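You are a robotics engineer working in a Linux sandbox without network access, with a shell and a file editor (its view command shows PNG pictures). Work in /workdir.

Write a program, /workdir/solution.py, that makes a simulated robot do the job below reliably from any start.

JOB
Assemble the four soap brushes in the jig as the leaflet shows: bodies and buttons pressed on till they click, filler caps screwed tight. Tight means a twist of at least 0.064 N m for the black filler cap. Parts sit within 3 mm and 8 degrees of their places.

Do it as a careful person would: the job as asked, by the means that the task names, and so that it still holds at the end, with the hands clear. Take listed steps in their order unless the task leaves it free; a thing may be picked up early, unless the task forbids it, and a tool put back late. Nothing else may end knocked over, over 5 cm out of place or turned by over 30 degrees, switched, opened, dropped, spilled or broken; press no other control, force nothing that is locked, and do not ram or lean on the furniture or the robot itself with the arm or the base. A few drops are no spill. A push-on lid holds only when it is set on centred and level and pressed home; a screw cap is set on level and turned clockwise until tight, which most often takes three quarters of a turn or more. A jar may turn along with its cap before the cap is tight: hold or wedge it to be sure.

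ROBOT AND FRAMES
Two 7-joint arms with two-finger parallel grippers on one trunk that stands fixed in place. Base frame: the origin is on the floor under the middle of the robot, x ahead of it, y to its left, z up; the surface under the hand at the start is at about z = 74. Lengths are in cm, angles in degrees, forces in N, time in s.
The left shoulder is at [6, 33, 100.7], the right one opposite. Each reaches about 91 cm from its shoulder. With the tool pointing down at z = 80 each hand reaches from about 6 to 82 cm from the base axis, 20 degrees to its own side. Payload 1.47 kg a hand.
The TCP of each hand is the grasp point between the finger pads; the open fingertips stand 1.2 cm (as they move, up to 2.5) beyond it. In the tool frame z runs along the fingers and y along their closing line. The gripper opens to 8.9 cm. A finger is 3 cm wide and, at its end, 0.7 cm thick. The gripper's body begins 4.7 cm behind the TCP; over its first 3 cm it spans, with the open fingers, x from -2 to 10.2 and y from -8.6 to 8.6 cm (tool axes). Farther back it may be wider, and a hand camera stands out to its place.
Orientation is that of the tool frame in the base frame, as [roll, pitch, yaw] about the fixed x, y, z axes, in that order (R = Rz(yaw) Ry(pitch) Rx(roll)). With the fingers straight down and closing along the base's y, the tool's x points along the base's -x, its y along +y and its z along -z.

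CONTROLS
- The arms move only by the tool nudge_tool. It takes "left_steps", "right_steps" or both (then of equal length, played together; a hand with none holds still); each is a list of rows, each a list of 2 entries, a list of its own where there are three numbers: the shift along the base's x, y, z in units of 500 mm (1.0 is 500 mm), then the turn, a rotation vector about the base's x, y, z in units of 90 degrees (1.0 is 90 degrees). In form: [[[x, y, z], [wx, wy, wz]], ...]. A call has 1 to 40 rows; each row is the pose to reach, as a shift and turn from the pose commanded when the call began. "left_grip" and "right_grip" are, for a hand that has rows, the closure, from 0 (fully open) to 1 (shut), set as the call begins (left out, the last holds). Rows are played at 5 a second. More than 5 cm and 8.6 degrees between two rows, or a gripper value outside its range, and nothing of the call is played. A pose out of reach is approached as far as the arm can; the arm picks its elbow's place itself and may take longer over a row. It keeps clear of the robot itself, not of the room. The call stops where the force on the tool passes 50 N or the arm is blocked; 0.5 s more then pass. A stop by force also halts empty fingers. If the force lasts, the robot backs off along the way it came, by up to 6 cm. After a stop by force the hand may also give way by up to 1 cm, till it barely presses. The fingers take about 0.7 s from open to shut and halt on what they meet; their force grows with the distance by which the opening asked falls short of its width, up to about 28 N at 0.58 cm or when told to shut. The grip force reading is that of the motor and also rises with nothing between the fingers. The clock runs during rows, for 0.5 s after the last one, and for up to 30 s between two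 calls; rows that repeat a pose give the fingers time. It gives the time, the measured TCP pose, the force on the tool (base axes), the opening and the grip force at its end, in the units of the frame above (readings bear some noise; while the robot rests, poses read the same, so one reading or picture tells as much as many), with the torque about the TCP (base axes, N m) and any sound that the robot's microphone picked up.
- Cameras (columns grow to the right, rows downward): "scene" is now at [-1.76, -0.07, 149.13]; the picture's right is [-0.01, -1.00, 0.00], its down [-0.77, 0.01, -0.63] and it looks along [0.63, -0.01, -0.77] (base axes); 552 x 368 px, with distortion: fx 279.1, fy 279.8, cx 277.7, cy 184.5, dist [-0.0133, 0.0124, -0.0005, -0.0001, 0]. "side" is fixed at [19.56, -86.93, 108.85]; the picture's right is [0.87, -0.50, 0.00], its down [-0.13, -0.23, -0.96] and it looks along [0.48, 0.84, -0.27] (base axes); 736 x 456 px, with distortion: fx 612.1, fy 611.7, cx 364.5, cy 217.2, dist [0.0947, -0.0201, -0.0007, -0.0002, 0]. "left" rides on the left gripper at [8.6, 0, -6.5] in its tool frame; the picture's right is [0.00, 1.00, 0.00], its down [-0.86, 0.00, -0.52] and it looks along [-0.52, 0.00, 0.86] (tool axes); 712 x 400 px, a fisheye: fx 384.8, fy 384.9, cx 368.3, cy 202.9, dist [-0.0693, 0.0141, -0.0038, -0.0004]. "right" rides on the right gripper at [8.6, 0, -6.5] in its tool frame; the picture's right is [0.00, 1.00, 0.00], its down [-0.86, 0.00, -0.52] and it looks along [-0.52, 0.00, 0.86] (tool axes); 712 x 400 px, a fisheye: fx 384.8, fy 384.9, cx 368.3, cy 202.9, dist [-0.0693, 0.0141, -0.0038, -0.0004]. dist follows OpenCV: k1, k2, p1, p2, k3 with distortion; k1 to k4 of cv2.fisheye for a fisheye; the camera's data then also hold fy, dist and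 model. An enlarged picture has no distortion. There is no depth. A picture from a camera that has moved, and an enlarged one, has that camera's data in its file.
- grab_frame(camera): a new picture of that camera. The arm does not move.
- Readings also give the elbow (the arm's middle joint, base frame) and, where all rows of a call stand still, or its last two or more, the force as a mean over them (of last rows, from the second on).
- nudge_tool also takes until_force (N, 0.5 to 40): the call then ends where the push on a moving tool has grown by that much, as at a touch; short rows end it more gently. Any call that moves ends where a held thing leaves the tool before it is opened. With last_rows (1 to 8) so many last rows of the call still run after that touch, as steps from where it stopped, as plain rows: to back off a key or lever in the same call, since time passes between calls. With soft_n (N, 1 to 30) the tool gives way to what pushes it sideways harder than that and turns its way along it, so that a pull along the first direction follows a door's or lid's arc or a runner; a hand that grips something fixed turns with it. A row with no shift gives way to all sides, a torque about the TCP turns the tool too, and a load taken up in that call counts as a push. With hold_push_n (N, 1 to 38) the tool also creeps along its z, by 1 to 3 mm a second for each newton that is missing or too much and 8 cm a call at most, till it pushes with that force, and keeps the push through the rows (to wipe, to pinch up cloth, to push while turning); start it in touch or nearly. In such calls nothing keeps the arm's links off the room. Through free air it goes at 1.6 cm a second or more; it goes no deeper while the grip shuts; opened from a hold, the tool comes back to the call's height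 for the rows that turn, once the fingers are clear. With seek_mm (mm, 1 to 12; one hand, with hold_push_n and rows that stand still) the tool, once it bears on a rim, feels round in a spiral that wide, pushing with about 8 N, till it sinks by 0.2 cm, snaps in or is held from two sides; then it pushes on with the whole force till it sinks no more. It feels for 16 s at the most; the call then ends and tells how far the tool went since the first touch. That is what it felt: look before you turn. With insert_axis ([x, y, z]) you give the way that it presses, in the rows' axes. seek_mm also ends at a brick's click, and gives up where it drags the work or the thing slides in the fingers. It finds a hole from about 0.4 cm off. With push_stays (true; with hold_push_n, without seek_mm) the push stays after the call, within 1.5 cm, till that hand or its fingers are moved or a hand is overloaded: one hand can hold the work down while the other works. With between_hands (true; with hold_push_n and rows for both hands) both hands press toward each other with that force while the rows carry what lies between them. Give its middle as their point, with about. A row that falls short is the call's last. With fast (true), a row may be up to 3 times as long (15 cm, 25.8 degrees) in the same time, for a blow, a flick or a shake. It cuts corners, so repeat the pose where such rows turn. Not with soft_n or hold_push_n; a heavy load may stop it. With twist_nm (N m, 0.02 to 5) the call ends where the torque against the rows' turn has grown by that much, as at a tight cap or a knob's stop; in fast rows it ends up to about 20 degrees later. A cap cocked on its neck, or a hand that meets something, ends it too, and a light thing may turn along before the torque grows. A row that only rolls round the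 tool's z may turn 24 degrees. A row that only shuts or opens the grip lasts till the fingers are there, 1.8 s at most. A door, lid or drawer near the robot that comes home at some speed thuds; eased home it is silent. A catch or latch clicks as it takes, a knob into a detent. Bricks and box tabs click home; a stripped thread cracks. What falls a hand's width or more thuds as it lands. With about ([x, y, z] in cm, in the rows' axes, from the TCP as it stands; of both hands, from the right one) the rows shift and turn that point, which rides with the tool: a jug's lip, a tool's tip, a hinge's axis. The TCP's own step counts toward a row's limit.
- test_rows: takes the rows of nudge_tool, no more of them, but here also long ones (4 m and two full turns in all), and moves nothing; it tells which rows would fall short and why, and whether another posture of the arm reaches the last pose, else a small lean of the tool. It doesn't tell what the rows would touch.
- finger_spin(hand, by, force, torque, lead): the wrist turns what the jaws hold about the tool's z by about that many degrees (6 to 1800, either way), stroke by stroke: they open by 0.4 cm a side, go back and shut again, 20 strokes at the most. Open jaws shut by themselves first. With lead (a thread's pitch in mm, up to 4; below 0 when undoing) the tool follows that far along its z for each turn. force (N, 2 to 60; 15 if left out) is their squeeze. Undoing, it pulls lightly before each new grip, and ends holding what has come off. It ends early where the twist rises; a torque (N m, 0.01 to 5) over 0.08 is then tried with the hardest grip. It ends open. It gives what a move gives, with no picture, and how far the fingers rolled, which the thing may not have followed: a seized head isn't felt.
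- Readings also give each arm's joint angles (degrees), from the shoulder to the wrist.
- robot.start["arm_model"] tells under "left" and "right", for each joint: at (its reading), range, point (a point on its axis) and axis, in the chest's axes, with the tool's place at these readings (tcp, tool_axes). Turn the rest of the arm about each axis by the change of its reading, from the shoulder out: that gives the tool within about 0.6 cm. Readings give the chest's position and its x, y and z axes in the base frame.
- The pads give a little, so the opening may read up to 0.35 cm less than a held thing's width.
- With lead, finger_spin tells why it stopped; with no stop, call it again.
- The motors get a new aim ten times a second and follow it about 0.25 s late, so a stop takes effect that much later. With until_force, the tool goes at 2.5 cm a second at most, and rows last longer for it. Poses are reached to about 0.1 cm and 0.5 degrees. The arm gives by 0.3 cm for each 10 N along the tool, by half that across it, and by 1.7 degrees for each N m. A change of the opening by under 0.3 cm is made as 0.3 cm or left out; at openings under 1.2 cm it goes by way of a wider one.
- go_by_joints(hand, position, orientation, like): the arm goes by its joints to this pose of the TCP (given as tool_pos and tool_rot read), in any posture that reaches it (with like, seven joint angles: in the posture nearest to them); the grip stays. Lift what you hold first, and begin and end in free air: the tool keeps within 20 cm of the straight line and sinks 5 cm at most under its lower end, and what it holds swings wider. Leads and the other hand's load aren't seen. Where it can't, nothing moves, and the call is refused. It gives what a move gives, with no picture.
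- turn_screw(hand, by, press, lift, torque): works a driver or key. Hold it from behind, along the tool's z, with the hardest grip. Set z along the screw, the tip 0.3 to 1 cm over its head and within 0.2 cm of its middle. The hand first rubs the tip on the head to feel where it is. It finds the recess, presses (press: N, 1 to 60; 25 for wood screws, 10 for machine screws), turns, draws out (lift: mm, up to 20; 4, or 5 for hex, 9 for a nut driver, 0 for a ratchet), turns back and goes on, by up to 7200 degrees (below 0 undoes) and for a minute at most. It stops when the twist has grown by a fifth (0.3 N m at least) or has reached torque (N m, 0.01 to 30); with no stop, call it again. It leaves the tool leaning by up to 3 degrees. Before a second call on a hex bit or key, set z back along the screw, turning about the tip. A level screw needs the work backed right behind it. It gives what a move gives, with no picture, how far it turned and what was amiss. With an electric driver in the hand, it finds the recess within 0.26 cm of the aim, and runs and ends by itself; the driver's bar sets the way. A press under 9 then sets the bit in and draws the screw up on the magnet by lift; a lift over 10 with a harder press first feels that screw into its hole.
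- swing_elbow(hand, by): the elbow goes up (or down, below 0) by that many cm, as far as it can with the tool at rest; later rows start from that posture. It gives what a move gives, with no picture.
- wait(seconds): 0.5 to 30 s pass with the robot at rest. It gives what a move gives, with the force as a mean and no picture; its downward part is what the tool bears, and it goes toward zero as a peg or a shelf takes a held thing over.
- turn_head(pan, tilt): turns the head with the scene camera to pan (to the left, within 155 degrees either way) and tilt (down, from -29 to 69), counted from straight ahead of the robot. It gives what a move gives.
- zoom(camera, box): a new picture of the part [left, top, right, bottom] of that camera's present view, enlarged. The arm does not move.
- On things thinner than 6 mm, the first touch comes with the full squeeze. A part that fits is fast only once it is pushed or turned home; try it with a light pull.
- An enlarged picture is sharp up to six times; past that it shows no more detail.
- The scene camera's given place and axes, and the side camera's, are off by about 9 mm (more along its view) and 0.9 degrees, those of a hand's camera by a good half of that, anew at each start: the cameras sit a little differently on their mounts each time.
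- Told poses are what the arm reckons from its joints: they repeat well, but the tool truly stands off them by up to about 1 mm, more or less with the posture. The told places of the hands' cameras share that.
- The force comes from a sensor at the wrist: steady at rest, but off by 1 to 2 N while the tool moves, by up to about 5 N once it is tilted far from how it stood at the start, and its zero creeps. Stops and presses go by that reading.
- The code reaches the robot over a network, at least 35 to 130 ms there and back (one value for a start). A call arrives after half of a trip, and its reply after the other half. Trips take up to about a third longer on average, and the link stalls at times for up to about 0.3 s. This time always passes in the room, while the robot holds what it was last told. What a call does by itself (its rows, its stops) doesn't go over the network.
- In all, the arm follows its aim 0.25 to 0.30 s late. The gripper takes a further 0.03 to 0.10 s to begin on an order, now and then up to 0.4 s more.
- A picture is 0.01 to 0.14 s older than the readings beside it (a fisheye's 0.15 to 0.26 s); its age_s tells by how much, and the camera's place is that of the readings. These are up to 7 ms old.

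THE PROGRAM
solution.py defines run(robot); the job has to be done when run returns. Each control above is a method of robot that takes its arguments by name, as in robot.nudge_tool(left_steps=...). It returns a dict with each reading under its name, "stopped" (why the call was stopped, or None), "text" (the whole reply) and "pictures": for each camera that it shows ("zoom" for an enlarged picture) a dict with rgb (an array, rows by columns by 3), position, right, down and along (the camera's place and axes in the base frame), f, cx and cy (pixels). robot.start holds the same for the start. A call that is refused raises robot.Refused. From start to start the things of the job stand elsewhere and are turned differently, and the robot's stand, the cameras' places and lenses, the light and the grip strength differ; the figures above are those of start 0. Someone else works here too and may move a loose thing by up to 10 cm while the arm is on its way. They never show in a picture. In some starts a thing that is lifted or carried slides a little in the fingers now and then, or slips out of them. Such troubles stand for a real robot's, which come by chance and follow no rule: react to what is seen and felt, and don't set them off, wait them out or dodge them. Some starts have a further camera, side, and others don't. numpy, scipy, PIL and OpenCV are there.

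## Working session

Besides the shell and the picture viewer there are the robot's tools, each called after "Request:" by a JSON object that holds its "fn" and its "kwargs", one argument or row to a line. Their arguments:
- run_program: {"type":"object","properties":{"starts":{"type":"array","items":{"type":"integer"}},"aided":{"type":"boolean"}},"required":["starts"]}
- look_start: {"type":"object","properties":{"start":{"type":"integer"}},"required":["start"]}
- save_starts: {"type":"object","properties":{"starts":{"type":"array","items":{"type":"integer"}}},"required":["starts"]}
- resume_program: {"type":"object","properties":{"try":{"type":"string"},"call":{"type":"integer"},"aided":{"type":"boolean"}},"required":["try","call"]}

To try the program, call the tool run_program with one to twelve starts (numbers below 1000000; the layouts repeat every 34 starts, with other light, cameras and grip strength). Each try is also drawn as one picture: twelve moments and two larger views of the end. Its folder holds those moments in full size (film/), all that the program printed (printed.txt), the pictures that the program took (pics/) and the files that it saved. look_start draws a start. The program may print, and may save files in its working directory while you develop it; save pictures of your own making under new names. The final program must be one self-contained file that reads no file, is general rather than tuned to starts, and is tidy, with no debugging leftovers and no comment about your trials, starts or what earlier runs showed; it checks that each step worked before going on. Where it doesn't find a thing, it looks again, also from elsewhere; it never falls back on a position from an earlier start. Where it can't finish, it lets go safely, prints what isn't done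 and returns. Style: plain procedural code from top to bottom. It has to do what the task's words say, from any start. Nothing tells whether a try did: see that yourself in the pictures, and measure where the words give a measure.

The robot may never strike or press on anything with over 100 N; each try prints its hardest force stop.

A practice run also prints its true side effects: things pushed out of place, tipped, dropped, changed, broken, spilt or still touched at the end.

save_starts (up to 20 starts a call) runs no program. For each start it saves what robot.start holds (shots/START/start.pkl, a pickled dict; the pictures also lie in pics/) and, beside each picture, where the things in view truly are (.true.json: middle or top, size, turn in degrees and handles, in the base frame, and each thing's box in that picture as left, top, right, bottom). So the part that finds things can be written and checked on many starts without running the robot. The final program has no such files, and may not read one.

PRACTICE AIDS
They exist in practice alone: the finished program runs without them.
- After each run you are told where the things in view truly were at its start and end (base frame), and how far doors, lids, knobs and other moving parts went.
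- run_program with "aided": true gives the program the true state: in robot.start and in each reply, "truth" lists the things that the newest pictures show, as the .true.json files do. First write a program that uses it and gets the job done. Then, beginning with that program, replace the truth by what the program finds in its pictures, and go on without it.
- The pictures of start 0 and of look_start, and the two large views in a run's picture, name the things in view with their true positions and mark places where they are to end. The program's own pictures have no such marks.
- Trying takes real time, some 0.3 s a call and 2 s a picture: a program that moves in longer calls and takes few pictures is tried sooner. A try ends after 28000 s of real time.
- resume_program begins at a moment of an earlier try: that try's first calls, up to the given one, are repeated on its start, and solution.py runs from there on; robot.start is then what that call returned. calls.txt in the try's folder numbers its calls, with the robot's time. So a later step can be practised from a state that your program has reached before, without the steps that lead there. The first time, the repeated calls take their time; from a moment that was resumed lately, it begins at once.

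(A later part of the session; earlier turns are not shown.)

```bash
sed -n 520,980p /tmp/clean.py
```

```text
    """How awkward poses are for an arm; infinite where it should not go."""
    length = stretch(hand, poses)
    outward = poses[..., :3, 3] - SHOULDER[hand]
    wind = np.abs(wrap(heading(poses[..., :3, 0] + poses[..., :3, 2] * poses[..., 2:3, 0]) - heading(outward)))
    lean = angle_between(poses[..., :3, 2], -UP)
    across = heading(outward) * (1 if hand == "right" else -1)
    cost = (3 * ramp(length, 61, 64.3) ** 2 + ramp(length, 36, 26) + 3 * ramp(length, 26, 15) + (wind / 110) ** 2
            + (lean / 40) ** 2 + 2 * ramp(wind, 125, 155) + 3 * ramp(across, 40, 70))
    forward = np.abs(wrap(heading(poses[..., :3, 2]) - heading(outward))) < 45
    most_wind = np.maximum(np.interp(lean, [25, 45], [155, 60]), 115 * forward)
    return np.where((length < 64.3) & (length > 15.5) & (wind < most_wind) & (lean < 57), cost, np.inf)


def pass_over(hand, goal, width=None, load=None, settle=0):
    """Goes to a pose, over whatever lies between. The load is the part in the hand."""
    start, opening = state["aim"][hand], max(float(reading(hand, "width")), width or 0)
    points = [finger_points(0, opening), hand_points(opening)]
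    if load:
        points += [carried(load["grasp"], block) for block in BLOCKS[load["kind"]]]
    way = np.array(between(hand, start, goal, step=0.7))
    way = np.array([step for pair in zip([start, *way], way) for step in between(hand, *pair, step=0.35)])
    heights = obstacles(load)[2]
    if np.linalg.norm(goal[:2, 3] - start[:2, 3]) > 5:
        heights = np.maximum(heights, state["bench"][2, 3] + MAT_Z + 2.2)
    lack = 1.2 - clearance(way, np.vstack(points), heights)
    height = np.max(np.where(lack > 0, way[:, 2, 3] + lack, 0))
    corners = [shifted(pose, UP * (height - pose[2, 3])) for pose in (start, goal) if height > pose[2, 3] + 0.2]
    return move(hand, *corners, goal, width=width, settle=settle)


def park(load=None):
    """Takes the busy hand to its side of the table, out of the other's way and of the head's view."""
    hand, state["busy"] = state["busy"], None
    if hand:
        pass_over(hand, (PARKED if wound_up(hand, EASY_LIMITS) else READY)[hand], load=load)
        swing_to(hand, PARKED[hand])


def travel(hand, goal, width=None, load=None, settle=1):
    """Gives a hand its turn and takes it to a pose; once more from its parking place if the arm winds itself up."""
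    for last in (False, True):
        if state["busy"] != hand:
            park()
            swing_to(hand, READY[hand])
            state["busy"] = hand
        stopped = pass_over(hand, goal, width, load, settle)
        if last or not wound_up(hand, LOADED_LIMITS if load else EASY_LIMITS):
            return stopped
        park(load)


def eye_pose(point, yaw, tilt, distance, above):
    """The tool pose that has a point so many degrees above the middle of the hand's picture."""
    rotation = tool_rotation(yaw, tilt)
    sight = rotation @ CAMERA_MOUNT[:3, :3] @ turn("x", above)[:, 2]
    return pose_of(point - sight * distance - rotation @ CAMERA_MOUNT[:3, 3], rotation)


def viewpoint(hand, point, distance, earlier=()):
    """A clear pose to look at a point from, at an angle to the earlier views."""
    bearing = heading(point - SHOULDER[hand])
    poses = np.array([eye_pose(point, bearing + yaw, tilt, distance, above) for yaw in range(-75, 76, 15)
                      for tilt in range(0, 46, 9) for above in (-8, 0, 8, 15)])
    sights = unit(carried(poses, CAMERA_MOUNT[:3, 3]) - point)
    points = np.vstack([finger_points(FULL_OPENING, FULL_OPENING), hand_points(FULL_OPENING)])
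    heights = np.maximum(obstacles()[2], state["bench"][2, 3] + MAT_Z + 2)
    cost = strain(hand, poses) + ((angle_between(sights, UP) - 27) / 12) ** 2
    cost += np.where(clearance(poses, points, heights) < 1.5, np.inf, 0) + 3 * ramp(stretch(hand, poses), 60, 63)
    lines = point + sights[:, None] * np.arange(3.0, 12.0, 0.5)[:, None]
    cost += 5 * np.any(lines[..., 2] < height_at(heights, lines), axis=1)
    for view in earlier:
        cost += 6 * ramp(angle_between(sights, unit(view["pose"][:3, 3] - point)), 36, 0)
    return poses[np.argmin(cost)] if np.isfinite(cost.min()) else None


def looking_hand(point, distance):
    """The nearer of the hands that can look at a point; the busy one is favoured."""
    return min(HANDS, key=lambda hand: (viewpoint(hand, point, distance) is None,
                                        np.linalg.norm(point - SHOULDER[hand]) - 4 * (hand == state["busy"])))


def look(hand, point, radius, distance, earlier=()):
    """An enlarged picture of a place from a new viewpoint, or None if there is no such viewpoint."""
    pose = viewpoint(hand, point, distance, earlier)
    if pose is None:
        return None
    travel(hand, pose, width=FULL_OPENING, settle=2)
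    return take(hand, around(point, radius))


# ---------------------------------------------------------------- the parts' edges
# Edges are a table with one row for each bit of edge: its point, its direction, the normals of the
# two faces that meet there, its weight if both faces are seen, and its weight if only one is.

def circle(radius, x=0.0):
    angles = np.radians(np.arange(0, 360, 10))
    return np.column_stack([x + radius * np.cos(angles), radius * np.sin(angles), 0 * angles])


def mirrored(half):
    """A closed outline from the corners of its half on the +y side, listed from +x to -x."""
    return np.array([[x, y, 0] for x, y in half] + [[x, -y, 0] for x, y in half[::-1]], float)


def rim(outline, inset, z, slopes, crease=1.0, silhouette=1.0):
    """A level edge round an outline. The slopes are the elevations of its faces' normals."""
    rows = []
    for start, end in zip(outline, np.roll(outline, -1, 0)):
        length, along = np.linalg.norm(end - start), unit(end - start)
        outward, count = np.cross(along, UP), int(length / 0.25) + 1
        faces = [np.cos(slope) * outward + np.sin(slope) * UP for slope in np.radians(slopes)]
        for share in (np.arange(count) + 0.5) / count:
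            point = start + (end - start) * share - inset * outward + z * UP
            rows.append([*point, *along, *faces[0], *faces[1], crease * length / count, silhouette * length / count])
    return np.array(rows)


def flank(outline, low, high):
    """The upright edges at an outline's corners; they count where they are part of the silhouette."""
    outward = np.cross(unit(np.roll(outline, -1, 0) - outline), UP)
    count = int((high - low) / 0.15) + 1
    return np.array([[*(corner + (low + (high - low) * share) * UP), *UP, *before, *after, 0, (high - low) / count]
                     for corner, before, after in zip(outline, np.roll(outward, 1, 0), outward)
                     for share in (np.arange(count) + 0.5) / count])


def drum(outline, low, high, bevels, crease):
    """An upright prism with a bevel at its lower and at its upper edge."""
    foot, top = bevels
    return np.vstack([rim(outline, foot, low, (-90, -45), crease), rim(outline, 0, low + foot, (-45, 0), 0),
                      flank(outline, low + foot, high - top),
                      rim(outline, 0, high - top, (0, 45), crease), rim(outline, top, high, (45, 90), crease)])


def slab(outline, xs, zs):
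    """The corners of the piece of an upright prism that lies within xs."""
    return np.array([[x, y, z] for x, y, _ in outline if xs[0] <= x <= xs[1] for z in zs])


PAD_OUTLINE = mirrored([(2.29, 1.38), (2.17, 1.5), (-2.17, 1.5), (-2.29, 1.38)])
BODY_OUTLINE = mirrored([(13.4, 0.45), (13.1, 1.15), (12.2, 1.5), (9.0, 1.5), (6.0, 1.3), (3.6, 1.35), (1.85, 1.7),
                         (-1.7, 1.7), (-2.45, 1.2), (-2.7, 0.3)])
WINDOW_OUTLINE = mirrored([(9.25, 0.45), (8.9, 0.8), (4.85, 0.8), (4.5, 0.45)])
EDGES = {
    "pad": np.vstack([drum(PAD_OUTLINE, 1.53, 2.18, (0.1, 0.1), 0.02), rim(circle(0.43), 0, 2.6, (90, 90), 0.5),
                      rim(PAD_OUTLINE, 0.17, 1.53, (-90, 0), 0.6, 0)]),
    "body": np.vstack([drum(BODY_OUTLINE, 0, 1.98, (0.1, 0.06), 0.05), rim(WINDOW_OUTLINE, 0, 2.0, (90, 90), 0.3),
                       rim(circle(0.68), 0, 2.0, (90, 90), 1.0), rim(circle(0.68), 0, 0, (-90, -90), 1.0),
                       rim(circle(0.41, NECK_X), 0, 2.8, (90, 90), 3.0)]),
    "plunger": np.vstack([drum(circle(0.6), 0, 2.4, (0.12, 0.08), 0.4)]
                         + [rim(circle(0.6), 0, z, (0, 0), 0.3) for z in (0.6, 0.75)]),
    "button": np.vstack([drum(circle(1.1), 0, 1.28, (0.04, 0.04), 0.1), rim(circle(0.65), 0, 0, (-90, -90), 1.5)]),
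    "cap": np.vstack([drum(circle(1.08), 0, 1.39, (0.02, 0.03), 0.2), rim(circle(0.71), 0, 0, (-90, -90), 1.5)]),
}
COLOURED = {
    "pad": [slab(PAD_OUTLINE, (-3, 3), (1.55, 2.16)), disc_corners(0.52, (2.2, 2.6))],
    "body": [slab(BODY_OUTLINE, xs, (0, 2)) for xs in ((-3, 1.85), (1.85, 3.6), (3.6, 6), (6, 14))]
    + [disc_corners(0.7, (2, 2.8), NECK_X)],
}
BRISTLES = np.vstack([box_corners((-2.2, 2.2), (-1.42, 1.42), (0.05,)),
                      box_corners((-2.08, 2.08), (-1.29, 1.29), (1.5,))])


def model_of(kind, colour, xs=(-9, 99), above=-1.0):
    """What the fit needs to know of a part, or of the piece of it within xs and above a height."""
    edges = EDGES[kind]
    edges = edges[(edges[:, 0] > xs[0]) & (edges[:, 0] < xs[1]) & (edges[:, 2] > above)]
    low, high = edges[:, :3].min(0), edges[:, :3].max(0)
    return {"kind": kind, "colour": colour, "edges": edges, "coloured": [],
            "middle": (low + high) / 2, "size": np.linalg.norm(high - low)}


# ---------------------------------------------------------------- fitting edges to pictures

AREA_WEIGHT = 2.0


def magnification(view, points):
    """Pixels for each cm at the points."""
    return view["focal"][0] / ((points - view["pose"][:3, 3]) @ view["pose"][:3, 2])


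def hull_of(pixels):
    return cv2.convexHull(np.int32(np.rint(pixels * 16)))


def bristles_before(view, model, pose):
    """Whether a camera sees a pad from the side of its bristles, which then hide some of it."""
    return model["kind"] == "pad" and carried(inverse(pose), view["pose"][:3, 3])[2] < 1.5


def coloured_area(view, model, pose, corner, scale, shape):
    """Where a part's own colour would show, in a scaled picture that begins at a corner."""
    area = np.zeros(shape, np.uint8)
    layers = [(block, 1) for block in model["coloured"]] + [(BRISTLES, 0)] * int(bristles_before(view, model, pose))
    for block, value in layers:
        cv2.fillConvexPoly(area, hull_of((project(view, carried(pose, block)) - corner) * scale), value, shift=4)
    return area


def visible_edges(view, model, pose):
    """The points, pixels, normals in the picture and weights of the bits of edge that a camera sees."""
    edges = model["edges"]
    sight = carried(inverse(pose), view["pose"][:3, 3]) - edges[:, :3]
    facing = sum(np.sum(edges[:, start:start + 3] * sight, axis=1) > 0 for start in (6, 9))
    weights = np.choose(facing, [0, edges[:, 13], edges[:, 12]])
    if bristles_before(view, model, pose):
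        hull = hull_of(project(view, carried(pose, BRISTLES)))
        weights = weights * [1.0 if cv2.pointPolygonTest(hull, tuple(pixel), False) < 0 else 1e-6
                             for pixel in 16 * project(view, carried(pose, edges[:, :3]))]
    edges, weights = edges[weights > 0], weights[weights > 0]
    points = carried(pose, edges[:, :3])
    pixels = project(view, points)
    along = project(view, points + 0.01 * edges[:, 3:6] @ pose[:3, :3].T) - pixels
    weights = weights * np.linalg.norm(along, axis=1) / (0.01 * magnification(view, points))
    return points, pixels, unit(along[:, ::-1] * [1, -1]), weights


def features(view, point, colour):
    """The picture as smooth channels in which a change of colour counts more than one of brightness."""
    if view.get("features for") != colour:
        logs = np.log(blur(view["image"], max(0.012 * magnification(view, point), 0.8)) + 20)
        level, weight = logs.mean(-1, keepdims=True), 0.45 if colour in HUES else 0.85
        view.update({"features for": colour, "features": 2.9 * (logs - level) + weight * level})
    return view["features"]


def edge_field(view, point, colour, cell):
    """A small picture of how clearly edges run at each angle and of where the colour is, and its scale."""
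    scale = 1 / (cell * magnification(view, point))
    fine = cv2.resize(features(view, point, colour), None, fx=2 * scale, fy=2 * scale, interpolation=cv2.INTER_AREA)
    down, right = np.gradient(fine, axis=(0, 1))
    double = np.stack([np.sum(right ** 2 - down ** 2, -1), np.sum(2 * right * down, -1)], -1)
    field = double / (np.linalg.norm(double, axis=-1, keepdims=True) + 0.045 ** 2)
    mask = colour_mask(cv2.resize(view["image"], field.shape[1::-1], interpolation=cv2.INTER_AREA), colour)
    field *= cv2.dilate(np.float32(mask), np.ones((7, 7)))[..., None]
    field = np.dstack([blur(field, 1.6), np.float32(mask) - 0.5])
    return cv2.resize(field, None, fx=0.5, fy=0.5, interpolation=cv2.INTER_AREA), scale


def search_poses(views, model, rotations, middles, count, handicap=0.0):
    """The few poses, among these rotations and places of the model's middle, that best explain the pictures."""
    centre, cell = middles.mean((0, 1)), np.interp(model["size"], [4, 16], [0.07, 0.13])
    fields = [edge_field(view, centre, model["colour"], cell) for view in views]
    places = [(project(view, middles) + 0.5) * scale - 0.5 for view, (_, scale) in zip(views, fields)]
    found = []
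    for rotation in rotations:
        score, pose = -handicap, pose_of(centre - rotation @ model["middle"], rotation)
        for view, (field, scale), place in zip(views, fields, places):
            _, pixels, normals, weights = visible_edges(view, model, pose)
            offsets = np.int32(np.rint((pixels - project(view, centre)) * scale)).clip(-150, 150)
            reach = int(np.abs(offsets).max(initial=1))
            template = np.zeros((2 * reach + 1, 2 * reach + 1, 3), np.float32)
            double = np.column_stack([normals[:, 0] ** 2 - normals[:, 1] ** 2, 2 * normals[:, 0] * normals[:, 1]])
            np.add.at(template[..., :2], (offsets[:, 1] + reach, offsets[:, 0] + reach), double * weights[:, None])
            corner = project(view, centre) - reach / scale
            area = coloured_area(view, model, pose, corner, scale, template.shape[:2])
            template[..., 2] = AREA_WEIGHT * cell ** 2 * area
            padded = cv2.copyMakeBorder(field, reach, reach, reach, reach, cv2.BORDER_CONSTANT)
            match = cv2.matchTemplate(padded, template, cv2.TM_CCORR)
            score = score + sample(match, place, cv2.BORDER_CONSTANT) - 0.15 * weights.sum()
        found.append((score.max(), shifted(pose, middles.reshape(-1, 3)[score.argmax()] - centre)))
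    return [pose for _, pose in sorted(found, key=lambda entry: -entry[0])[:count]]


def edge_gaps(view, model, pose, reach):
    """For each visible bit of edge: how far off the nearest clear edge in the picture is, and how clear."""
    channels = features(view, carried(pose, model["middle"]), model["colour"])
    points, pixels, normals, weights = visible_edges(view, model, pose)
    offsets, zoom = np.linspace(-reach, reach, 41), magnification(view, points)[:, None, None]
    line = pixels[:, None] + normals[:, None] * offsets[:, None] * zoom
    steps = [0.02 * zoom * direction[:, None] for direction in (normals, normals[:, ::-1] * [1, -1])]
    across, along = (np.linalg.norm(sample(channels, line + step) - sample(channels, line - step), axis=-1)
                     for step in steps)
    summit = (across >= np.roll(across, 1, 1)) & (across >= np.roll(across, -1, 1)) & (np.abs(offsets) < reach)
    clear = np.maximum(across - along, 0) * summit * in_picture(view, pixels)[:, None]
    nearest = np.argmax(np.sqrt(clear) * np.exp(-(offsets / reach) ** 2), axis=1)
    clear = clear[np.arange(len(points)), nearest]
    return points, normals / zoom[:, 0], weights, offsets[nearest], clear ** 2 / (clear ** 2 + 0.06 ** 2)


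def refine_pose(views, model, pose, expected=None, spread=(3, 3, 3, 60, 60, 60), axes=np.eye(3)):
    """Moves a pose onto the edges in the pictures. Returns it with the matched and the whole length of edge.

    The spread tells by how much, along and about the axes, it is likely to differ from the expected pose.
    """
    expected, middle = pose if expected is None else expected, model["middle"]
    stiffness = 0.03 / np.array(spread)[:, None] * np.kron(np.eye(2), axes.T)
    for reach in (0.25, 0.25, 0.18, 0.18, 0.12, 0.12, 0.08, 0.06, 0.06, 0.06):
        centre, rows, gaps, trust, whole = carried(pose, middle), [], [], [], 0.0
        for view in views:
            points, normals, weights, offsets, clear = edge_gaps(view, model, pose, reach)
            slopes = np.column_stack([np.sum((project(view, points + 0.01 * axis) - project(view, points)) * normals, 1)
                                      for axis in np.eye(3)]) / 0.01
            rows.append(np.hstack([slopes, np.radians(np.cross(points - centre, slopes))]))
            gaps.append(offsets)
            trust.append(weights * clear)
            whole += weights.sum()
        rows, gaps, trust = np.vstack(rows), np.concatenate(gaps), np.concatenate(trust)
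        back = np.concatenate([carried(expected, middle) - centre, rotation_vector(expected[:3, :3] @ pose[:3, :3].T)])
        change = np.zeros(6)
        for _ in range(4):
            root = np.sqrt(trust / (1 + ((gaps - rows @ change) / (0.3 * reach)) ** 2))
            change = np.linalg.lstsq(np.vstack([rows * root[:, None], stiffness]),
                                     np.concatenate([gaps * root, stiffness @ back]), rcond=None)[0]
        rotation = turn(change[3:], 1) @ pose[:3, :3]
        pose = pose_of(centre + change[:3] - rotation @ middle, rotation)
    return pose, np.sum(trust * np.exp(-(gaps / 0.05) ** 2)), whole


def lattice(centre, spans, step, axes=np.eye(3)):
    """Points round a centre, as an array with one row for each column of them."""
    ticks = [np.arange(-round(span / step), round(span / step) + 1) * step for span in spans]
    return centre + np.stack(np.meshgrid(*ticks), -1).reshape(-1, len(ticks[2]), 3) @ axes.T


def fit_near(view, model, expected, spans, spread, axes=np.eye(3), pitches=(0,)):
    """The pose near an expected one that a picture shows, and the share of the edges that match."""
    seen = in_picture(view, project(view, carried(expected, model["edges"][:, :3])))
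    model = dict(model, edges=model["edges"][seen | ~seen.any()])
    rotations = [turn(axes[:, 1], pitch) @ expected[:3, :3] for pitch in pitches]
    middles = lattice(carried(expected, model["middle"]), spans, 0.07, axes)
    starts = [expected] + search_poses([view], model, rotations, middles, 2)
    pose, matched, whole = max((refine_pose([view], model, start, expected, spread, axes) for start in starts),
                               key=lambda fit: fit[1])
    return pose, matched / whole


def leanings(tilts, step):
    """Rotations that lean the z axis by these angles, in directions about a step apart."""
    return [turn("z", yaw) @ turn("y", tilt) @ turn("z", -yaw) for tilt in tilts
            for yaw in np.linspace(0, 360, max(1, round(360 * np.sin(np.radians(tilt)) / step)), endpoint=False)]


def likely_rotations(kind):
    """The ways in which a part most often stands or lies."""
    if kind == "body":
        return [turn("z", yaw) @ turn("y", pitch) for yaw in range(0, 360, 3) for pitch in (-9, 0, 9)]
    if kind == "pad":
        return [lean @ turn("z", spin) for lean in leanings((0, 17, 34), 22) for spin in range(0, 180, 9)]
    return leanings(range(0, 181, 15), 15)


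def toppled_rotations(kind, rough):
    """The ways in which a pad may lie after a fall, or a body that lies about along the x of a rough pose."""
    if kind == "pad":
        return [lean @ turn("z", spin) for lean in leanings(range(45, 181, 19), 22) for spin in range(0, 180, 18)]
    return [turn("z", heading(rough[:3, 0]) + end + yaw) @ turn("y", pitch) @ turn("x", roll) for end in (0, 180)
            for yaw in (-7, 0, 7) for pitch in range(-27, 28, 9) for roll in range(0, 360, 30)]


def likeness(views, model, pose):
    """How much the inside of a part's outline shows the part's colour."""
    inside = carried(pose, (model["edges"][::7, :3] + model["middle"]) / 2)
    return np.mean([colour_mask(sample(view["image"], project(view, inside)[None]), model["colour"]) for view in views])


def colour_areas(view, model, pose, place):
    """In square cm at a place: the part's coloured area, and how much shows the colour in it and close round it."""
    cell = 0.06
    scale = 1 / (cell * magnification(view, place))
    small = cv2.resize(view["image"], None, fx=scale, fy=scale, interpolation=cv2.INTER_AREA)
    mask = colour_mask(small, model["colour"])
    area = coloured_area(view, model, pose, 0.5 / scale, scale, mask.shape)
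    ring = cv2.dilate(area, np.ones((17, 17))) - cv2.dilate(area, np.ones((3, 3)))
    return np.array([area.sum(), np.sum(mask * area), np.sum(mask * ring)]) * cell ** 2


def taken(part, middles):
    """Whether other parts of the same colour are known to be at these places."""
    others = [middle_of(other) + along * other["pose"][:3, 0] for other in state["parts"]
              if other["measured"] and other["colour"] == part["colour"] and other is not part
              for along in (range(-7, 8) if other["kind"] == "body" else [0])]
    gaps = KDTree(np.reshape(others, (-1, 3))).query(middles, distance_upper_bound=2)[0]
    return gaps < (1.8 if part["kind"] == "pad" else 0.9)


def judge_fit(views, part, model, pose):
    """The merit of a pose and the share of its edges that match. Each view may be a little off.

    The ends of a lying part are hard to tell apart, so it counts which way it was known to point.
    """
    fits = [refine_pose([view], model, pose, spread=(0.05, 0.05, 0.05, 0.3, 0.3, 0.3)) for view in views]
    matched, whole = sum(fit[1] for fit in fits), sum(fit[2] for fit in fits)
    sunk = ramp(-clearance(pose, np.vstack(BLOCKS[part["kind"]]), state["lowest ground"]), 0.35, 1.0)
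    unlike = ramp(likeness(views, model, pose), 0.5, 0.2) if part["kind"] in ROUND else 0.0
    share = matched / whole - 0.4 * (sunk + unlike) - taken(part, carried(pose, MIDDLE[part["kind"]]))
    merit = (share - 0.45 + 0.05 * pose[:2, 2] @ part["pose"][:2, 2]) * whole
    if model["coloured"]:
        area, within, beside = sum(colour_areas(view, model, pose, middle_of(part)) for view in views)
        merit += AREA_WEIGHT * (within - area / 2)
        share += np.interp(within / (area + beside + 0.1), [0, 0.6, 0.8], [-0.6, 0, 0.12])
    return merit, share


def fit_loose(views, part, slack):
    """The pose of a loose part within slack of its rough place, and the share of the edges that match."""
    kind, fits = part["kind"], []
    model = dict(model_of(kind, part["colour"]), coloured=COLOURED.get(kind, []))
    centre = middle_of(part) + (0.35 * slack - 0.2) * UP
    middles = lattice(centre, (slack, slack, 0.6 + 0.48 * slack), 0.08 + slack / 70)
    flip = pose_of(MIDDLE[kind], turn("x", 180)) @ pose_of(-MIDDLE[kind])
    rotations = likely_rotations(kind)
    for count in (5, 12):
        for pose in search_poses(views, model, rotations, middles, count, 9.0 * taken(part, middles)) + [part["pose"]]:
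            for change in (np.eye(4), flip):
                pose = refine_pose(views, model, pose @ change)[0]
                fits.append((*judge_fit(views, part, model, pose), pose))
        _, share, pose = max(fits, key=lambda fit: fit[0])
        if kind in ROUND or share > 0.75 and angle_between(pose[:3, 2], UP) < 30:
            break
        rotations = toppled_rotations(kind, pose)
    return pose, share


# ---------------------------------------------------------------- getting to know the bench

def find_jig():
    """The jig's rough pose as the head sees it. The head turns if the labels are not in view."""
    for pan, tilt in ((None, None), (0, 48), (25, 48), (-25, 48)):
        if pan is not None:
            command("turn_head", pan=pan, tilt=tilt)
        take("scene")
        view = take("scene", box_corners((40, 85), (-30, 40), (TABLE_Z,)))
        clearness, jig = search_jig(view)
        if clearness > 0.07:
            balance_white("scene", [view], jig)
            return jig
    return None


def calibrate_hand(hand, jig):
    """Looks at the labels from several sides to learn how the hand's camera sits and where the jig is."""
    side = 1 if hand == "right" else -1
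    target = carried(jig, [LABEL_X, -3 * side, 0])
    views, labels = [], []
    for yaw, tilt, distance, above in ((0, 35, 27, 15), (-40, 22, 22, 5), (0, 38, 19, -8),
                                       (0, 0, 17, 20), (55, 5, 20, 18), (95, 0, 25, 6)):
        pose = eye_pose(target, heading(jig[:3, 0]) + side * yaw, tilt, distance, above)
        pose = shifted(pose, unit(SHOULDER[hand] - pose[:3, 3]) * max(0, stretch(hand, pose) - 62))
        travel(hand, pose, settle=3)
        views.append(take(hand))
        if len(views) == 1:
            jig = settle_jig(views[0], jig)
            target = carried(jig, [LABEL_X, -3 * side, 0])
        labels.append(find_labels(views[-1], jig, 1.2))
    if min(sum(station in found for found in labels) for station in range(4)) < 2:
        return False
    balance_white(hand, views, jig)
    state["mount_error"][hand], state["jig"][hand], misfit = fit_mount(views, labels, jig, False)
    state["labels"] += labels
    return misfit < 1.0


def settle_jig(view, jig):
    """The jig's pose as a nearer picture has it, if that shows the labels clearly."""
    clearness, nearer = search_jig(view)
    return nearer if clearness > 0.07 else jig


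def calibrate_head(rough):
```

```bash
sed -n 980,1430p /tmp/clean.py
```

```text
def calibrate_head(rough):
    """Makes the head's camera agree with the hands about where the labels are."""
    view = take("scene", carried(rough, box_corners((-10, 10), (-16, 16), (0,))))
    labels = find_labels(view, rough, 1.5)
    state["mount_error"]["scene"] = fit_mount([view], [labels], state["bench"], True)[0]
    return len(labels) >= 2


def find_leaflet_end():
    """Where the leaflet behind the jig ends on the right: a little beyond the last of its upright lines."""
    cell, ys = 0.1, (-38, 0)
    grid = floor_grid(state["bench"] @ pose_of([26.5, 0, FLOOR_Z], turn("y", -67)), (3, 8), ys, 0, cell)
    logs = np.log(blur(from_above(take("scene", grid.reshape(-1, 3)), grid), 1.5) + 12)
    lines = np.median(np.linalg.norm(np.gradient(logs, axis=1), axis=-1), axis=0)
    return ys[0] + cell * np.argmax(lines > 0.3 * lines.max()) - 2


def read_labels():
    """The colour of each station's label, or None unless there is one of each colour."""
    votes = np.array([[sum(found.get(station, (None, None))[1] == colour for found in state["labels"])
                       for colour in BRUSH_COLOURS] for station in range(4)])
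    colours = [BRUSH_COLOURS[index] for index in votes.argmax(1)]
    return colours if len(set(colours)) == 4 else None


def prepare(robot):
    """Parks the hands, finds the jig and calibrates the cameras. Returns whether all that worked."""
    cameras = HANDS + ("scene",)
    state.clear()
    state.update(robot=robot, reply=robot.start, clicked=False, busy=None, parts=[], lost=[], leads=[], labels=[],
                 jig={}, turned=[0.0] * len(STATION_Y), mount_error={camera: np.eye(4) for camera in cameras},
                 white={camera: np.ones(3, np.float32) for camera in cameras})
    state["leaflet end"] = -32.0
    state["aim"] = {hand: tool_pose(hand) for hand in HANDS}
    state["trust"] = {hand: 2 for hand in HANDS}
    state["offsets"] = {hand: [] for hand in HANDS}
    state["lens"] = {camera: view_of(camera, robot.start["pictures"][camera]) for camera in cameras}
    for hand in HANDS:
        move(hand, PARKED[hand])
        swing_to(hand, PARKED[hand])
    rough = find_jig()
    if rough is None:
        return False
    state["bench"] = rough
    for hand in HANDS:
        if not any(calibrate_hand(hand, state["bench"]) for _ in range(2)):
            return False
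        state["bench"] = state["jig"][hand]
    park()
    state["ground"] = height_map([carried(state["bench"], block) for block in (MAT, PLATE)])
    state["lowest ground"] = cv2.erode(state["ground"], np.ones((9, 9)))
    state["colours"] = read_labels()
    if state["colours"] is None or not calibrate_head(rough):
        return False
    state["leaflet end"] = find_leaflet_end()
    return True


# ---------------------------------------------------------------- finding the loose parts

SEEN_HEIGHT = {"pad": 2.0, "body": 1.5, "plunger": 2.0, "button": 0.8, "cap": 0.75}
LOOKS = {"pad": (2.8, 18), "body": (8.8, 26), "plunger": (1.5, 17), "button": (1.5, 17), "cap": (1.5, 17)}


def new_part(kind, colour, place, yaw=0.0, score=1.0):
    """A part that is thought to stand upright with its middle over a place."""
    pose = pose_of([*place[:2], height_at(state["ground"], place)], state["bench"][:3, :3] @ turn("z", yaw))
    return {"kind": kind, "colour": colour, "pose": pose @ pose_of([-MIDDLE[kind][0], 0, 0]), "score": score,
            "measured": False, "placed": False, "failed": [], "relays": 0, "presses": 0}


def alike(part, others):
    return [other for other in others if (other["kind"], other["colour"]) == (part["kind"], part["colour"])]


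def near_any(part, others):
    return any(np.linalg.norm(middle_of(part) - middle_of(other)) < 1.7 for other in alike(part, others))


def covered(view, frame, corner, cell, shape, blocks):
    """Where the blocks hide a level grid from a camera."""
    mask, eye = np.zeros(shape, np.uint8), carried(inverse(frame), view["pose"][:3, 3])
    for block in blocks:
        rays = carried(inverse(frame), block) - eye
        flat = eye[:2] - rays[:, :2] * eye[2] / rays[:, 2:]
        cv2.fillConvexPoly(mask, cv2.convexHull(np.int32(np.rint((flat - corner) / cell))[:, ::-1].copy()), 1)
    return mask


def peaks(score, least, apart):
    """Cells where a score tops its surroundings, the best first."""
    score, found = score.copy(), []
    while score.max() > least and len(found) < 8:
        row, column = np.unravel_index(score.argmax(), score.shape)
        found.append((float(score.max()), row, column))
        cv2.circle(score, (int(column), int(row)), apart, 0, -1)
    return found


def blobs(mask, size):
    """How much of a square of this size a mask fills, not counting long lines such as the mat's edge."""
    lines = [cv2.morphologyEx(blur(mask, 1.5), cv2.MORPH_OPEN, np.ones(shape)) for shape in ((1, 55), (55, 1))]
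    return cv2.blur(mask - 0.7 * np.maximum(*lines), (size, size))


def spot_parts(view, xs, ys):
    """Loose parts that a picture shows in an area of the bench, with rough poses."""
    cell, bench = 0.1, state["bench"]
    frame = bench @ pose_of([0, 0, -0.5])
    grid = floor_grid(frame, xs, ys, 0, cell)
    image = from_above(view, grid)

    def hidden(blocks, margin):
        mask = covered(view, frame, np.array([xs[0], ys[0]]), cell, grid.shape[:2], blocks)
        return cv2.dilate(mask, np.ones((margin, margin), np.uint8)) > 0

    def sighting(kind, colour, score, row, column, yaw=0.0):
        eye, place = view["pose"][:3, 3], grid[int(row), int(column)]
        for _ in range(2):
            height = height_at(state["ground"], place) + SEEN_HEIGHT[kind]
            place = eye + (place - eye) * (height - eye[2]) / (place - eye)[2]
        return new_part(kind, colour, place, yaw, score)

    done = [block for part in state["parts"] if part["placed"] for block in blocks_of(part)]
    tags = [carried(bench, box_corners((-4.3, -3.1), (y - 1.5, y + 1.5), (0,))) for y in STATION_Y]
    foot = leaflet_blocks()[0]
    fixtures = [carried(bench, block) for block in BINS + [foot + [3, 0, 0]]]
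    behind_shoulder = (grid[..., 0] < 27.5) & (np.abs(grid[..., 1]) > 25)
    free = ~hidden(done + tags + fixtures, 9) & ~behind_shoulder & (image.sum(-1) > 0)
    found, coloured = [], np.zeros(free.shape, np.uint8)
    for colour in BRUSH_COLOURS:
        mask = cv2.morphologyEx(np.uint8(colour_mask(image, colour) * free > 0.5), cv2.MORPH_OPEN, np.ones((5, 5)))
        for contour in cv2.findContours(mask, cv2.RETR_EXTERNAL, cv2.CHAIN_APPROX_SIMPLE)[0]:
            (column, row), sides, angle = cv2.minAreaRect(contour)
            area, length = cv2.contourArea(contour) * cell ** 2, max(sides) * cell
            if area > 2.5:
                kind = "body" if length > 9 else "pad"
                yaw = 90 - angle if sides[0] > sides[1] else -angle
                found.append(sighting(kind, colour, min(area / 10, 1), row, column, yaw))
                cv2.drawContours(coloured, [contour], 0, 1, -1)
    orange = colour_mask(image, "orange") * free
    found += [sighting("button", "orange", *peak) for peak in peaks(cv2.blur(orange, (17, 17)), 0.4, 19)]

    jig = hidden([carried(bench, block) for block in [PLATE, foot] + FENCES + CRADLES], 7)
    mat = hidden([carried(bench, MAT)], 1) & free & ~jig
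    plain = np.where(jig[..., None] | ~free[..., None], np.median(image[mat], axis=0) if mat.any() else 0, image)
    backdrop = cv2.medianBlur(np.uint8(np.clip(plain, 0, 255)), 71).astype(np.float32)
    free &= ~jig & ~hidden([block for part in found for block in blocks_of(part)], 7) & (coloured == 0)
    dark = ramp(image[..., 0] / (backdrop[..., 0] + 1), 0.8, 0.62) * free
    dark *= ramp(image[..., 0] / (image[..., 2] + 6), 1.45, 1.2)
    dark *= 1 - 0.4 * hidden([carried(bench, block) for block in HOLDERS], 1)
    found += [sighting("cap", "black", *peak) for peak in peaks(blobs(dark, 19), 0.4, 19)]
    bright = ramp(image.min(-1) / (cv2.dilate(backdrop.min(-1), np.ones((41, 41))) + 1), 1.05, 1.45) * free
    found += [sighting("plunger", "white", *peak) for peak in peaks(blobs(bright, 9), 0.2, 22)]
    return found


def settled(part, pose):
    """A measured pose, made exactly level and set on the ground if it nearly is. A round part's y is level."""
    kind, lean = part["kind"], angle_between(pose[:3, 2], UP)
    if kind in ROUND:
        pose = pose_of(pose[:3, 3], turn("z", heading(pose[:3, 2])) @ turn("y", lean))
    excess = lean - 90 * round(lean / 90)
    if abs(excess) > {"body": 1.5, "pad": 4}.get(kind, 7):
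        return pose
    middle, rotation = carried(pose, MIDDLE[kind]), turn(unit(np.cross(UP, pose[:3, 2])), -excess) @ pose[:3, :3]
    pose = pose_of(middle - rotation @ MIDDLE[kind], rotation)
    gap = carried(pose, np.vstack(BLOCKS[kind]))[:, 2].min() - height_at(state["ground"], middle)
    return shifted(pose, -gap * UP) if abs(gap) < 0.4 else pose


def locate(part, slack=1.7):
    """Measures a part within slack of its rough place, from two or three sides. Returns whether it is there."""
    (radius, distance), place = LOOKS[part["kind"]], middle_of(part)
    distance += slack - 1.7
    part["measured"], hand, views = False, looking_hand(place, distance), []
    for _ in range(3):
        view = look(hand, place, radius + slack, distance, views)
        views += [view] if view else []
        if view and len(views) > 1:
            pose, share = fit_loose(views, part, slack)
            if share > (0.6 if slack < 2 else 0.3):
                part.update(pose=settled(part, pose), measured=True)
                return slack < 2 or locate(part)
    return False


def examine(sightings):
    """Takes new sightings into the list of parts, looks closely at what is unsure and strikes off what isn't there."""
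    for sighting in sorted(sightings, key=lambda part: -part["score"]):
        if not near_any(sighting, state["parts"]):
            state["parts"].append(sighting)
    unsure = [part for part in state["parts"] if not part["measured"]]
    for part in sorted(unsure, key=lambda part: (-min(part["score"], 0.7), -middle_of(part)[1])):
        known = [other for other in alike(part, state["parts"]) if other["measured"]]
        if len(known) >= (4 if part["kind"] in ROUND else 1) or not locate(part):
            state["parts"] = [other for other in state["parts"] if other is not part]
            state["leads"].append(middle_of(part))


def survey():
    """Brings the list of loose parts up to date with the head's pictures."""
    park()
    sightings, state["leads"] = [], []
    for xs, ys in (((-32, 36), (-56, 4)), ((-32, 28), (-4, 46))):
        view = take("scene", carried(state["bench"], box_corners(xs, ys, (FLOOR_Z, 1))))
        sightings += spot_parts(view, xs, ys)
    for part in state["parts"]:
        if not part["placed"] and not near_any(part, sightings):
            part.update(measured=False, score=2.0)
    examine(sightings)


def loose(kind, colour):
    return [part for part in state["parts"]
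            if (part["kind"], part["colour"]) == (kind, colour) and part["measured"] and not part["placed"]]


def search(kind, colour):
    """Looks for a missing part: with the head, where it was lost, at unexplained things, in the jig, everywhere."""
    survey()
    places = [middle_of(lost) for lost in alike({"kind": kind, "colour": colour}, state["lost"])[::-1]]
    places += state["leads"][:6] + [carried(state["bench"], [x, y, 0]) for y in (-10, 0, 10) for x in (0, 11)]
    for index, place in enumerate(places):
        guess = new_part(kind, colour, place)
        fresh = all(np.linalg.norm(place[:2] - other[:2]) > 2.5 for other in places[:index])
        if fresh and not loose(kind, colour) and locate(guess, 6):
            state["parts"].append(guess)
    for y in (-28, -46, -10, 8, 26, 40):
        for x in (10, -8, -26):
            place = carried(state["bench"], [x, y, MAT_Z])
            view = None if loose(kind, colour) else look(looking_hand(place, 32), place, 15, 32)
            if view:
                examine(spot_parts(view, (x - 11, x + 11), (y - 11, y + 11)))


# ---------------------------------------------------------------- choosing how to hold a part
# A hold is a pose of the tool in a part's frame. A grip names the point that is held, the hand's
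# spin and roll about the part, the width there, and how much worse than the best grip it is.

GRIPS = {
    "pad": [((0, 0, 1.85), 0, 0, 3.0, 0.0), ((0, 0, 1.85), 90, 0, 4.6, 0.5), ((0, 0.8, 1.85), 90, 0, 4.6, 3.0),
            ((0, -0.8, 1.85), 90, 0, 4.6, 3.0), ((0, 0, 0.9), 0, 0, 2.9, 3.5), ((0, 0, 0.9), 90, 0, 4.5, 4.0)],
    "body": [((x, 0, z), spin, roll, width, cost + shallow) for spin in (0, 180)
             for z, roll, shallow in ((1.2, 0, 0), (1.55, 0, 3), (0.8, 180, 0), (0.45, 180, 3))
             for x, width, cost in ((0, 3.4, 0.0), (4.8, 2.7, 1.5), (10.6, 3.0, 2.5), (-1.1, 3.4, 4), (11.6, 3.0, 5))]
    + [((x, -roll / reach, 1), spin, roll, 2.0, cost + shallow) for spin in (0, 180) for roll in (90, -90)
       for reach, shallow in ((250, 0), (100, 3)) for x, cost in ((4.8, 0), (0.5, 1), (8, 1), (-1.4, 4), (12.6, 6))]
    + [((NECK_X, 0, 2.45), spin, 0, 1.4, 6.0) for spin in (0, 90, 180, 270)],
    "plunger": [((0, 0, 1.8), 0, 0, 1.2, 0.0), ((0, 0, 1.2), 0, 0, 1.2, 0.7), ((0, 0, 2.1), 0, 0, 1.2, 1.5),
                ((0, 0, 1.2), 0, 90, 2.4, 2.0)],
    "button": [((0, 0, 0.65), 0, 0, 2.2, 0.0), ((0, 0, 0.4), 0, 0, 2.2, 2.0), ((0, 0, 0.9), 0, 0, 2.2, 2.0),
               ((0, -0.3, 0.65), 0, 90, 1.3, 2.0)],
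    "cap": [((0, 0, 0.7), 0, 0, 2.17, 0.0), ((0, 0, 0.4), 0, 0, 2.17, 2.0), ((0, 0, 1.0), 0, 0, 2.17, 2.0),
            ((0, -0.3, 0.7), 0, 90, 1.4, 2.0)],
}
SPINS = {kind: np.array([pose_of(rotation=turn("z", spin)) for spin in range(0, 360, step)])
         for kind, step in zip(KINDS, (180, 360, 15, 15, 15))}
SEATS = {"pad": (0, 0, 0), "body": (0, 0, 2.2), "plunger": (0, 0, 2.6), "button": (0, 0, 4.15), "cap": (NECK_X, 0, 4.2)}
FINGER_GAP = 0.9
STROKE = 96


def seat_of(hand, kind, station):
    """Where a part belongs, in one hand's reckoning or, without a hand, in that of the maps."""
    return state["jig"].get(hand, state["bench"]) @ pose_of(np.add(SEATS[kind], [0, STATION_Y[station], 0]))


def meets_fingers(kind, hold, width):
    """Whether something else of a part stands in the way of fingers that grip this width of it."""
    x, y, z = carried(inverse(hold), EDGES[kind][:, :3]).T
    return np.any((np.abs(x) < 1.65) & (z < fingertip(width) + 0.08) & (np.abs(np.abs(y) - width / 2 - 1.15) < 1))


@functools.cache
def holds_of(kind):
    """All holds on a kind of part, with the points and widths that they grip and how insecure they are."""
    holds = []
    for point, spin, roll, width, cost in GRIPS[kind]:
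        tilts = range(-20, 56, 5) if kind == "body" or roll else range(-180, 180, 5)
        for rotation in (turn("x", roll) @ tool_rotation(spin, tilt) for tilt in tilts):
            for across in (0, -0.6, 0.6, -0.9, 0.9, -1.2, 1.2):
                for depth in (0.15, 0.3, 0.42, 0.6):
                    insecurity = cost + 0.35 * abs(across) + 2.5 * ramp(min(depth, 1.5 - abs(across)), 0.65, 0.1) ** 2
                    hold = pose_of(point - rotation @ [across, 0, fingertip(width) - depth], rotation)
                    if not meets_fingers(kind, hold, width):
                        holds.append((hold, point, width, insecurity))
    return [np.array(column, float) for column in zip(*holds)]


def pose_costs(hand, poses, widths, maps, own_map, gap=FINGER_GAP):
    """How awkward and cramped poses are; one row for each hold. The hand must also clear the part itself."""
    costs = strain(hand, poses)
    for width in set(widths):
        for index in np.array_split(np.argwhere(np.isfinite(costs) & (widths == width)[:, None]), 8):
            index = tuple(index.T)
            fingers = carried(poses[index], finger_points(width, width + gap))
            room = [np.min(fingers[..., 2] - height_at(heights, fingers), axis=-1) for heights in maps]
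            blocked = (room[0] < 0.14) | (clearance(poses[index], hand_points(width + gap), own_map) < 0.3)
            costs[index] += np.where(blocked, np.inf, 1.5 * (room[1] < 0.1) + 0.5 * (room[2] < 0.1))
    return costs


def pick_options(hand, part, holds, widths):
    """For each hold, the best pose to take a part with, its cost and the opening to come with.

    Poses like failed ones cost more. A pad that is hard to get at may be taken askew: the fingers turn it.
    """
    maps, own_map, poses, costs, gaps = obstacles(part), obstacles()[1], [], [], []
    for skew in (0, 14, -14, 28, -28) if part["kind"] == "pad" else (0,):
        gap = FINGER_GAP + abs(skew) * 0.075
        poses.append(part["pose"] @ pose_of(rotation=turn("z", skew)) @ SPINS[part["kind"]] @ holds[:, None])
        askew = np.where(widths < 4, 1 + abs(skew) / 10, np.inf)[:, None] if skew else 0
        costs.append(pose_costs(hand, poses[-1], widths, maps, own_map, gap) + askew)
        gaps += [gap] * len(SPINS[part["kind"]])
    poses, costs = np.concatenate(poses, axis=1), np.concatenate(costs, axis=1)
    for failed_hand, failed in part["failed"]:
        costs += 3 * (failed_hand == hand) * ramp(np.sum(poses[..., :3, :3] * failed[:3, :3], axis=(-1, -2)), 2.5, 3)
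    best = costs.argmin(1)
    return poses[np.arange(len(holds)), best], costs.min(1), widths + np.array(gaps)[best]


def seat_options(hand, part, seat, holds, widths):
    """For each hold, the best spin of a part on its seat and its cost. A cap needs room for a stroke."""
    kind, maps = part["kind"], obstacles(part)
    poses = shifted(seat, UP * (0.6 if kind == "plunger" else 0)) @ SPINS[kind] @ holds[:, None]
    costs = pose_costs(hand, poses, widths, maps, maps[1])
    if kind == "cap":
        costs = np.mean([np.roll(costs, step, 1) for step in range(STROKE // 15 + 1)], axis=0)
    return SPINS[kind][costs.argmin(1)], costs.min(1)


def lean_cost(kind, poses):
    """The cost of letting a part go at a lean: it should fall upright, else on its side, else on its head."""
    lean, safe = angle_between(poses[:, :3, 2], UP), {"pad": 22, "body": 47, "plunger": 11}.get(kind, 31)
    pitch = np.abs(90 - angle_between(poses[:, :3, 0], UP)) * (kind == "body")
    costs = [np.where(np.abs(lean - rest) <= limit, cost + 4 * np.abs(lean - rest) / limit, np.inf)
             for rest, limit, cost in ((0, safe, 0), (90, 17, 18), (180, 6, 50))]
    return np.min(costs, axis=0) + np.where(pitch > 6, np.inf, pitch / 1.5)


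def resting_options(kind, holds, widths):
    """For each hold, the tool's best rotation for setting the part down, how far it then drops, and the cost.

    A body that is held on its side is rolled till it will fall upright.
    """
    leans = [(tilt, 0) for tilt in range(-35, 56, 5)] + [(0, roll) for roll in (46, -46) if kind == "body"]
    rotations, drops, costs = np.array([turn("x", roll) @ tool_rotation(0, tilt) for tilt, roll in leans]), [], []
    sizes, size_index = np.unique(widths, return_inverse=True)
    for (tilt, _), rotation in zip(leans, rotations):
        poses = pose_of(rotation=rotation) @ inverse(holds)
        lowest = carried(poses, np.vstack(BLOCKS[kind]))[..., 2].min(1)
        tips = np.array([np.min(finger_points(size, size + FINGER_GAP) @ rotation[2]) for size in sizes])
        drops.append(np.maximum(lowest + 0.15 - tips[size_index], 0))
        costs.append(np.where(drops[-1] > 0.45, np.inf, 8 * drops[-1] + (tilt / (25 if tilt < 0 else 40)) ** 2)
                     + lean_cost(kind, poses))
    best = np.argmin(costs, axis=0)
    return rotations[best], np.array(drops)[best, np.arange(len(holds))], np.min(costs, axis=0)


def resting_place(hand, part, hold, width, seat_costs):
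    """A free place on the table that suits this hand and the one that takes the part on. Gives pose and cost."""
    kind, bench = part["kind"], state["bench"]
    (rotation,), (drop,), (cost,) = resting_options(kind, hold[None], np.array([width]))
    corners = np.vstack(BLOCKS[kind] + [MIDDLE[kind]])
    spots = floor_grid(bench, (-25, -11), (-24, 25), FLOOR_Z + drop, 4).reshape(-1, 1, 3)
    poses = np.array([pose_of(rotation=turn("z", yaw) @ rotation) for yaw in range(0, 360, 15)]) @ inverse(hold)
    placed = carried(poses, corners)
    poses = np.tile(poses, (len(spots), 1, 1, 1))
    poses[..., :3, 3] += spots - np.column_stack([placed[:, -1, :2], placed[..., 2].min(1)])
    maps = obstacles(part)
    costs = cost + pose_costs(hand, poses @ hold, np.full(len(spots), width), maps, maps[2])
    crowded = cv2.dilate(maps[2], np.ones((31, 31)))
    costs += np.where(height_at(crowded, carried(poses, corners)).max(-1) > spots[..., 2] + 0.1, np.inf, 0)
    if kind == "body":
        costs += (wrap(heading(poses[..., :3, 0]) - heading(bench[:3, 0])) / 80) ** 2
    elif angle_between(poses[0, 0, :3, 2], UP) > 45:
        costs += (wrap(heading(poses[..., :3, 2]) - heading(SHOULDER[hand] - spots)) / 90) ** 2
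    upright = np.array([pose_of(spot + 3 * UP, tool_rotation(0)) for spot in spots[:, 0]])
    costs += np.min([seat_costs[other] + strain(other, upright) for other in HANDS], axis=0)[:, None]
    return poses[np.unravel_index(costs.argmin(), costs.shape)] @ hold, costs.min()


def can_hand_over(kind, holds, points):
    """Whether holds have a body upside down by one end, such that the other hand can take it from its top."""
    return (kind == "body") & (holds[..., 2, 2] > 0.9) & (holds[..., 2, 0] > 0.3) & (np.abs(points[..., 0] - 5.3) > 5)


def plan_for(parts, station):
    """The best way to go on with one of these parts: straight to its seat, or first to a resting place.

    A part that lies close to the seat would be in the way of the others, so it is the only choice.
    """
    kind, plans, relays, seat_costs = parts[0]["kind"], [], [], {}
    place = seat_of(None, kind, station)[:3, 3]
    parts = sorted(parts, key=lambda part: np.linalg.norm(middle_of(part) - place))
    parts = parts[:1] if np.linalg.norm((middle_of(parts[0]) - place)[:2]) < 4 else parts
    holds, points, widths, insecurity = holds_of(kind)
    resting = np.where(can_hand_over(kind, holds, points), 10, resting_options(kind, holds, widths)[2])
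    for hand in HANDS:
        seating = seat_options(hand, parts[0], seat_of(hand, kind, station), holds, widths)[1]
        seating[(points[:, 0] > 9) | (points[:, 0] < 0)] = np.inf
        seat_costs[hand] = np.min(seating + insecurity)
        for part in parts:
            poses, costs, openings = pick_options(hand, part, holds, widths)
            costs += insecurity + 0.4 * (hand != state["busy"])
            for found, onward in ((plans, seating), (relays, resting)):
                best = np.argmin(costs + onward)
                if np.isfinite(costs[best] + onward[best]):
                    found.append({"cost": costs[best] + (seating[best] if found is plans else 2 + 3 * part["relays"]),
                                  "direct": found is plans, "hand": hand, "part": part, "pick": poses[best],
                                  "hold": holds[best], "point": points[best], "width": widths[best],
                                  "opening": openings[best], "seat costs": seat_costs})
    if all(plan["cost"] > 7 for plan in plans) and not on_thread(parts[0], station):
        for plan in relays:
            if not can_hand_over(kind, plan["hold"], plan["point"]):
                plan["cost"] += resting_place(plan["hand"], plan["part"], plan["hold"], plan["width"], seat_costs)[1]
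        plans += [plan for plan in relays if np.isfinite(plan["cost"])]
    return min(plans, key=lambda plan: plan["cost"], default=None)


# ---------------------------------------------------------------- taking and carrying a part

HOVER = 3.2


def level_axes(pose):
    """Level axes whose x points to the side of the tool's camera."""
    return turn("z", lean_and_yaw(pose)[1])


def lifted(pose, height):
    """A pose raised without the fingers moving along their closing line."""
    return shifted(pose, height * unit(UP - pose[:3, 1] * pose[2, 1]))


def picture_of(hand, *things):
    """An enlarged picture of the given pairs of a model and its pose."""
    points = np.vstack([carried(pose, model["edges"][::5, :3]) for model, pose in things])
    return take(hand, np.vstack([around(point, 1.0) for point in points]))


def tare(hand):
    """Takes the present force and torque as those of a tool that touches nothing."""
    state["zero"] = np.array([reading(hand, "contact_force"), reading(hand, "ft_torque")]) @ tool_pose(hand)[:3, :3]


def load_on(hand):
    """The force and the torque on the tool since it was tared."""
    felt = np.array([reading(hand, "contact_force"), reading(hand, "ft_torque")])
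    return felt - state["zero"] @ tool_pose(hand)[:3, :3].T
```

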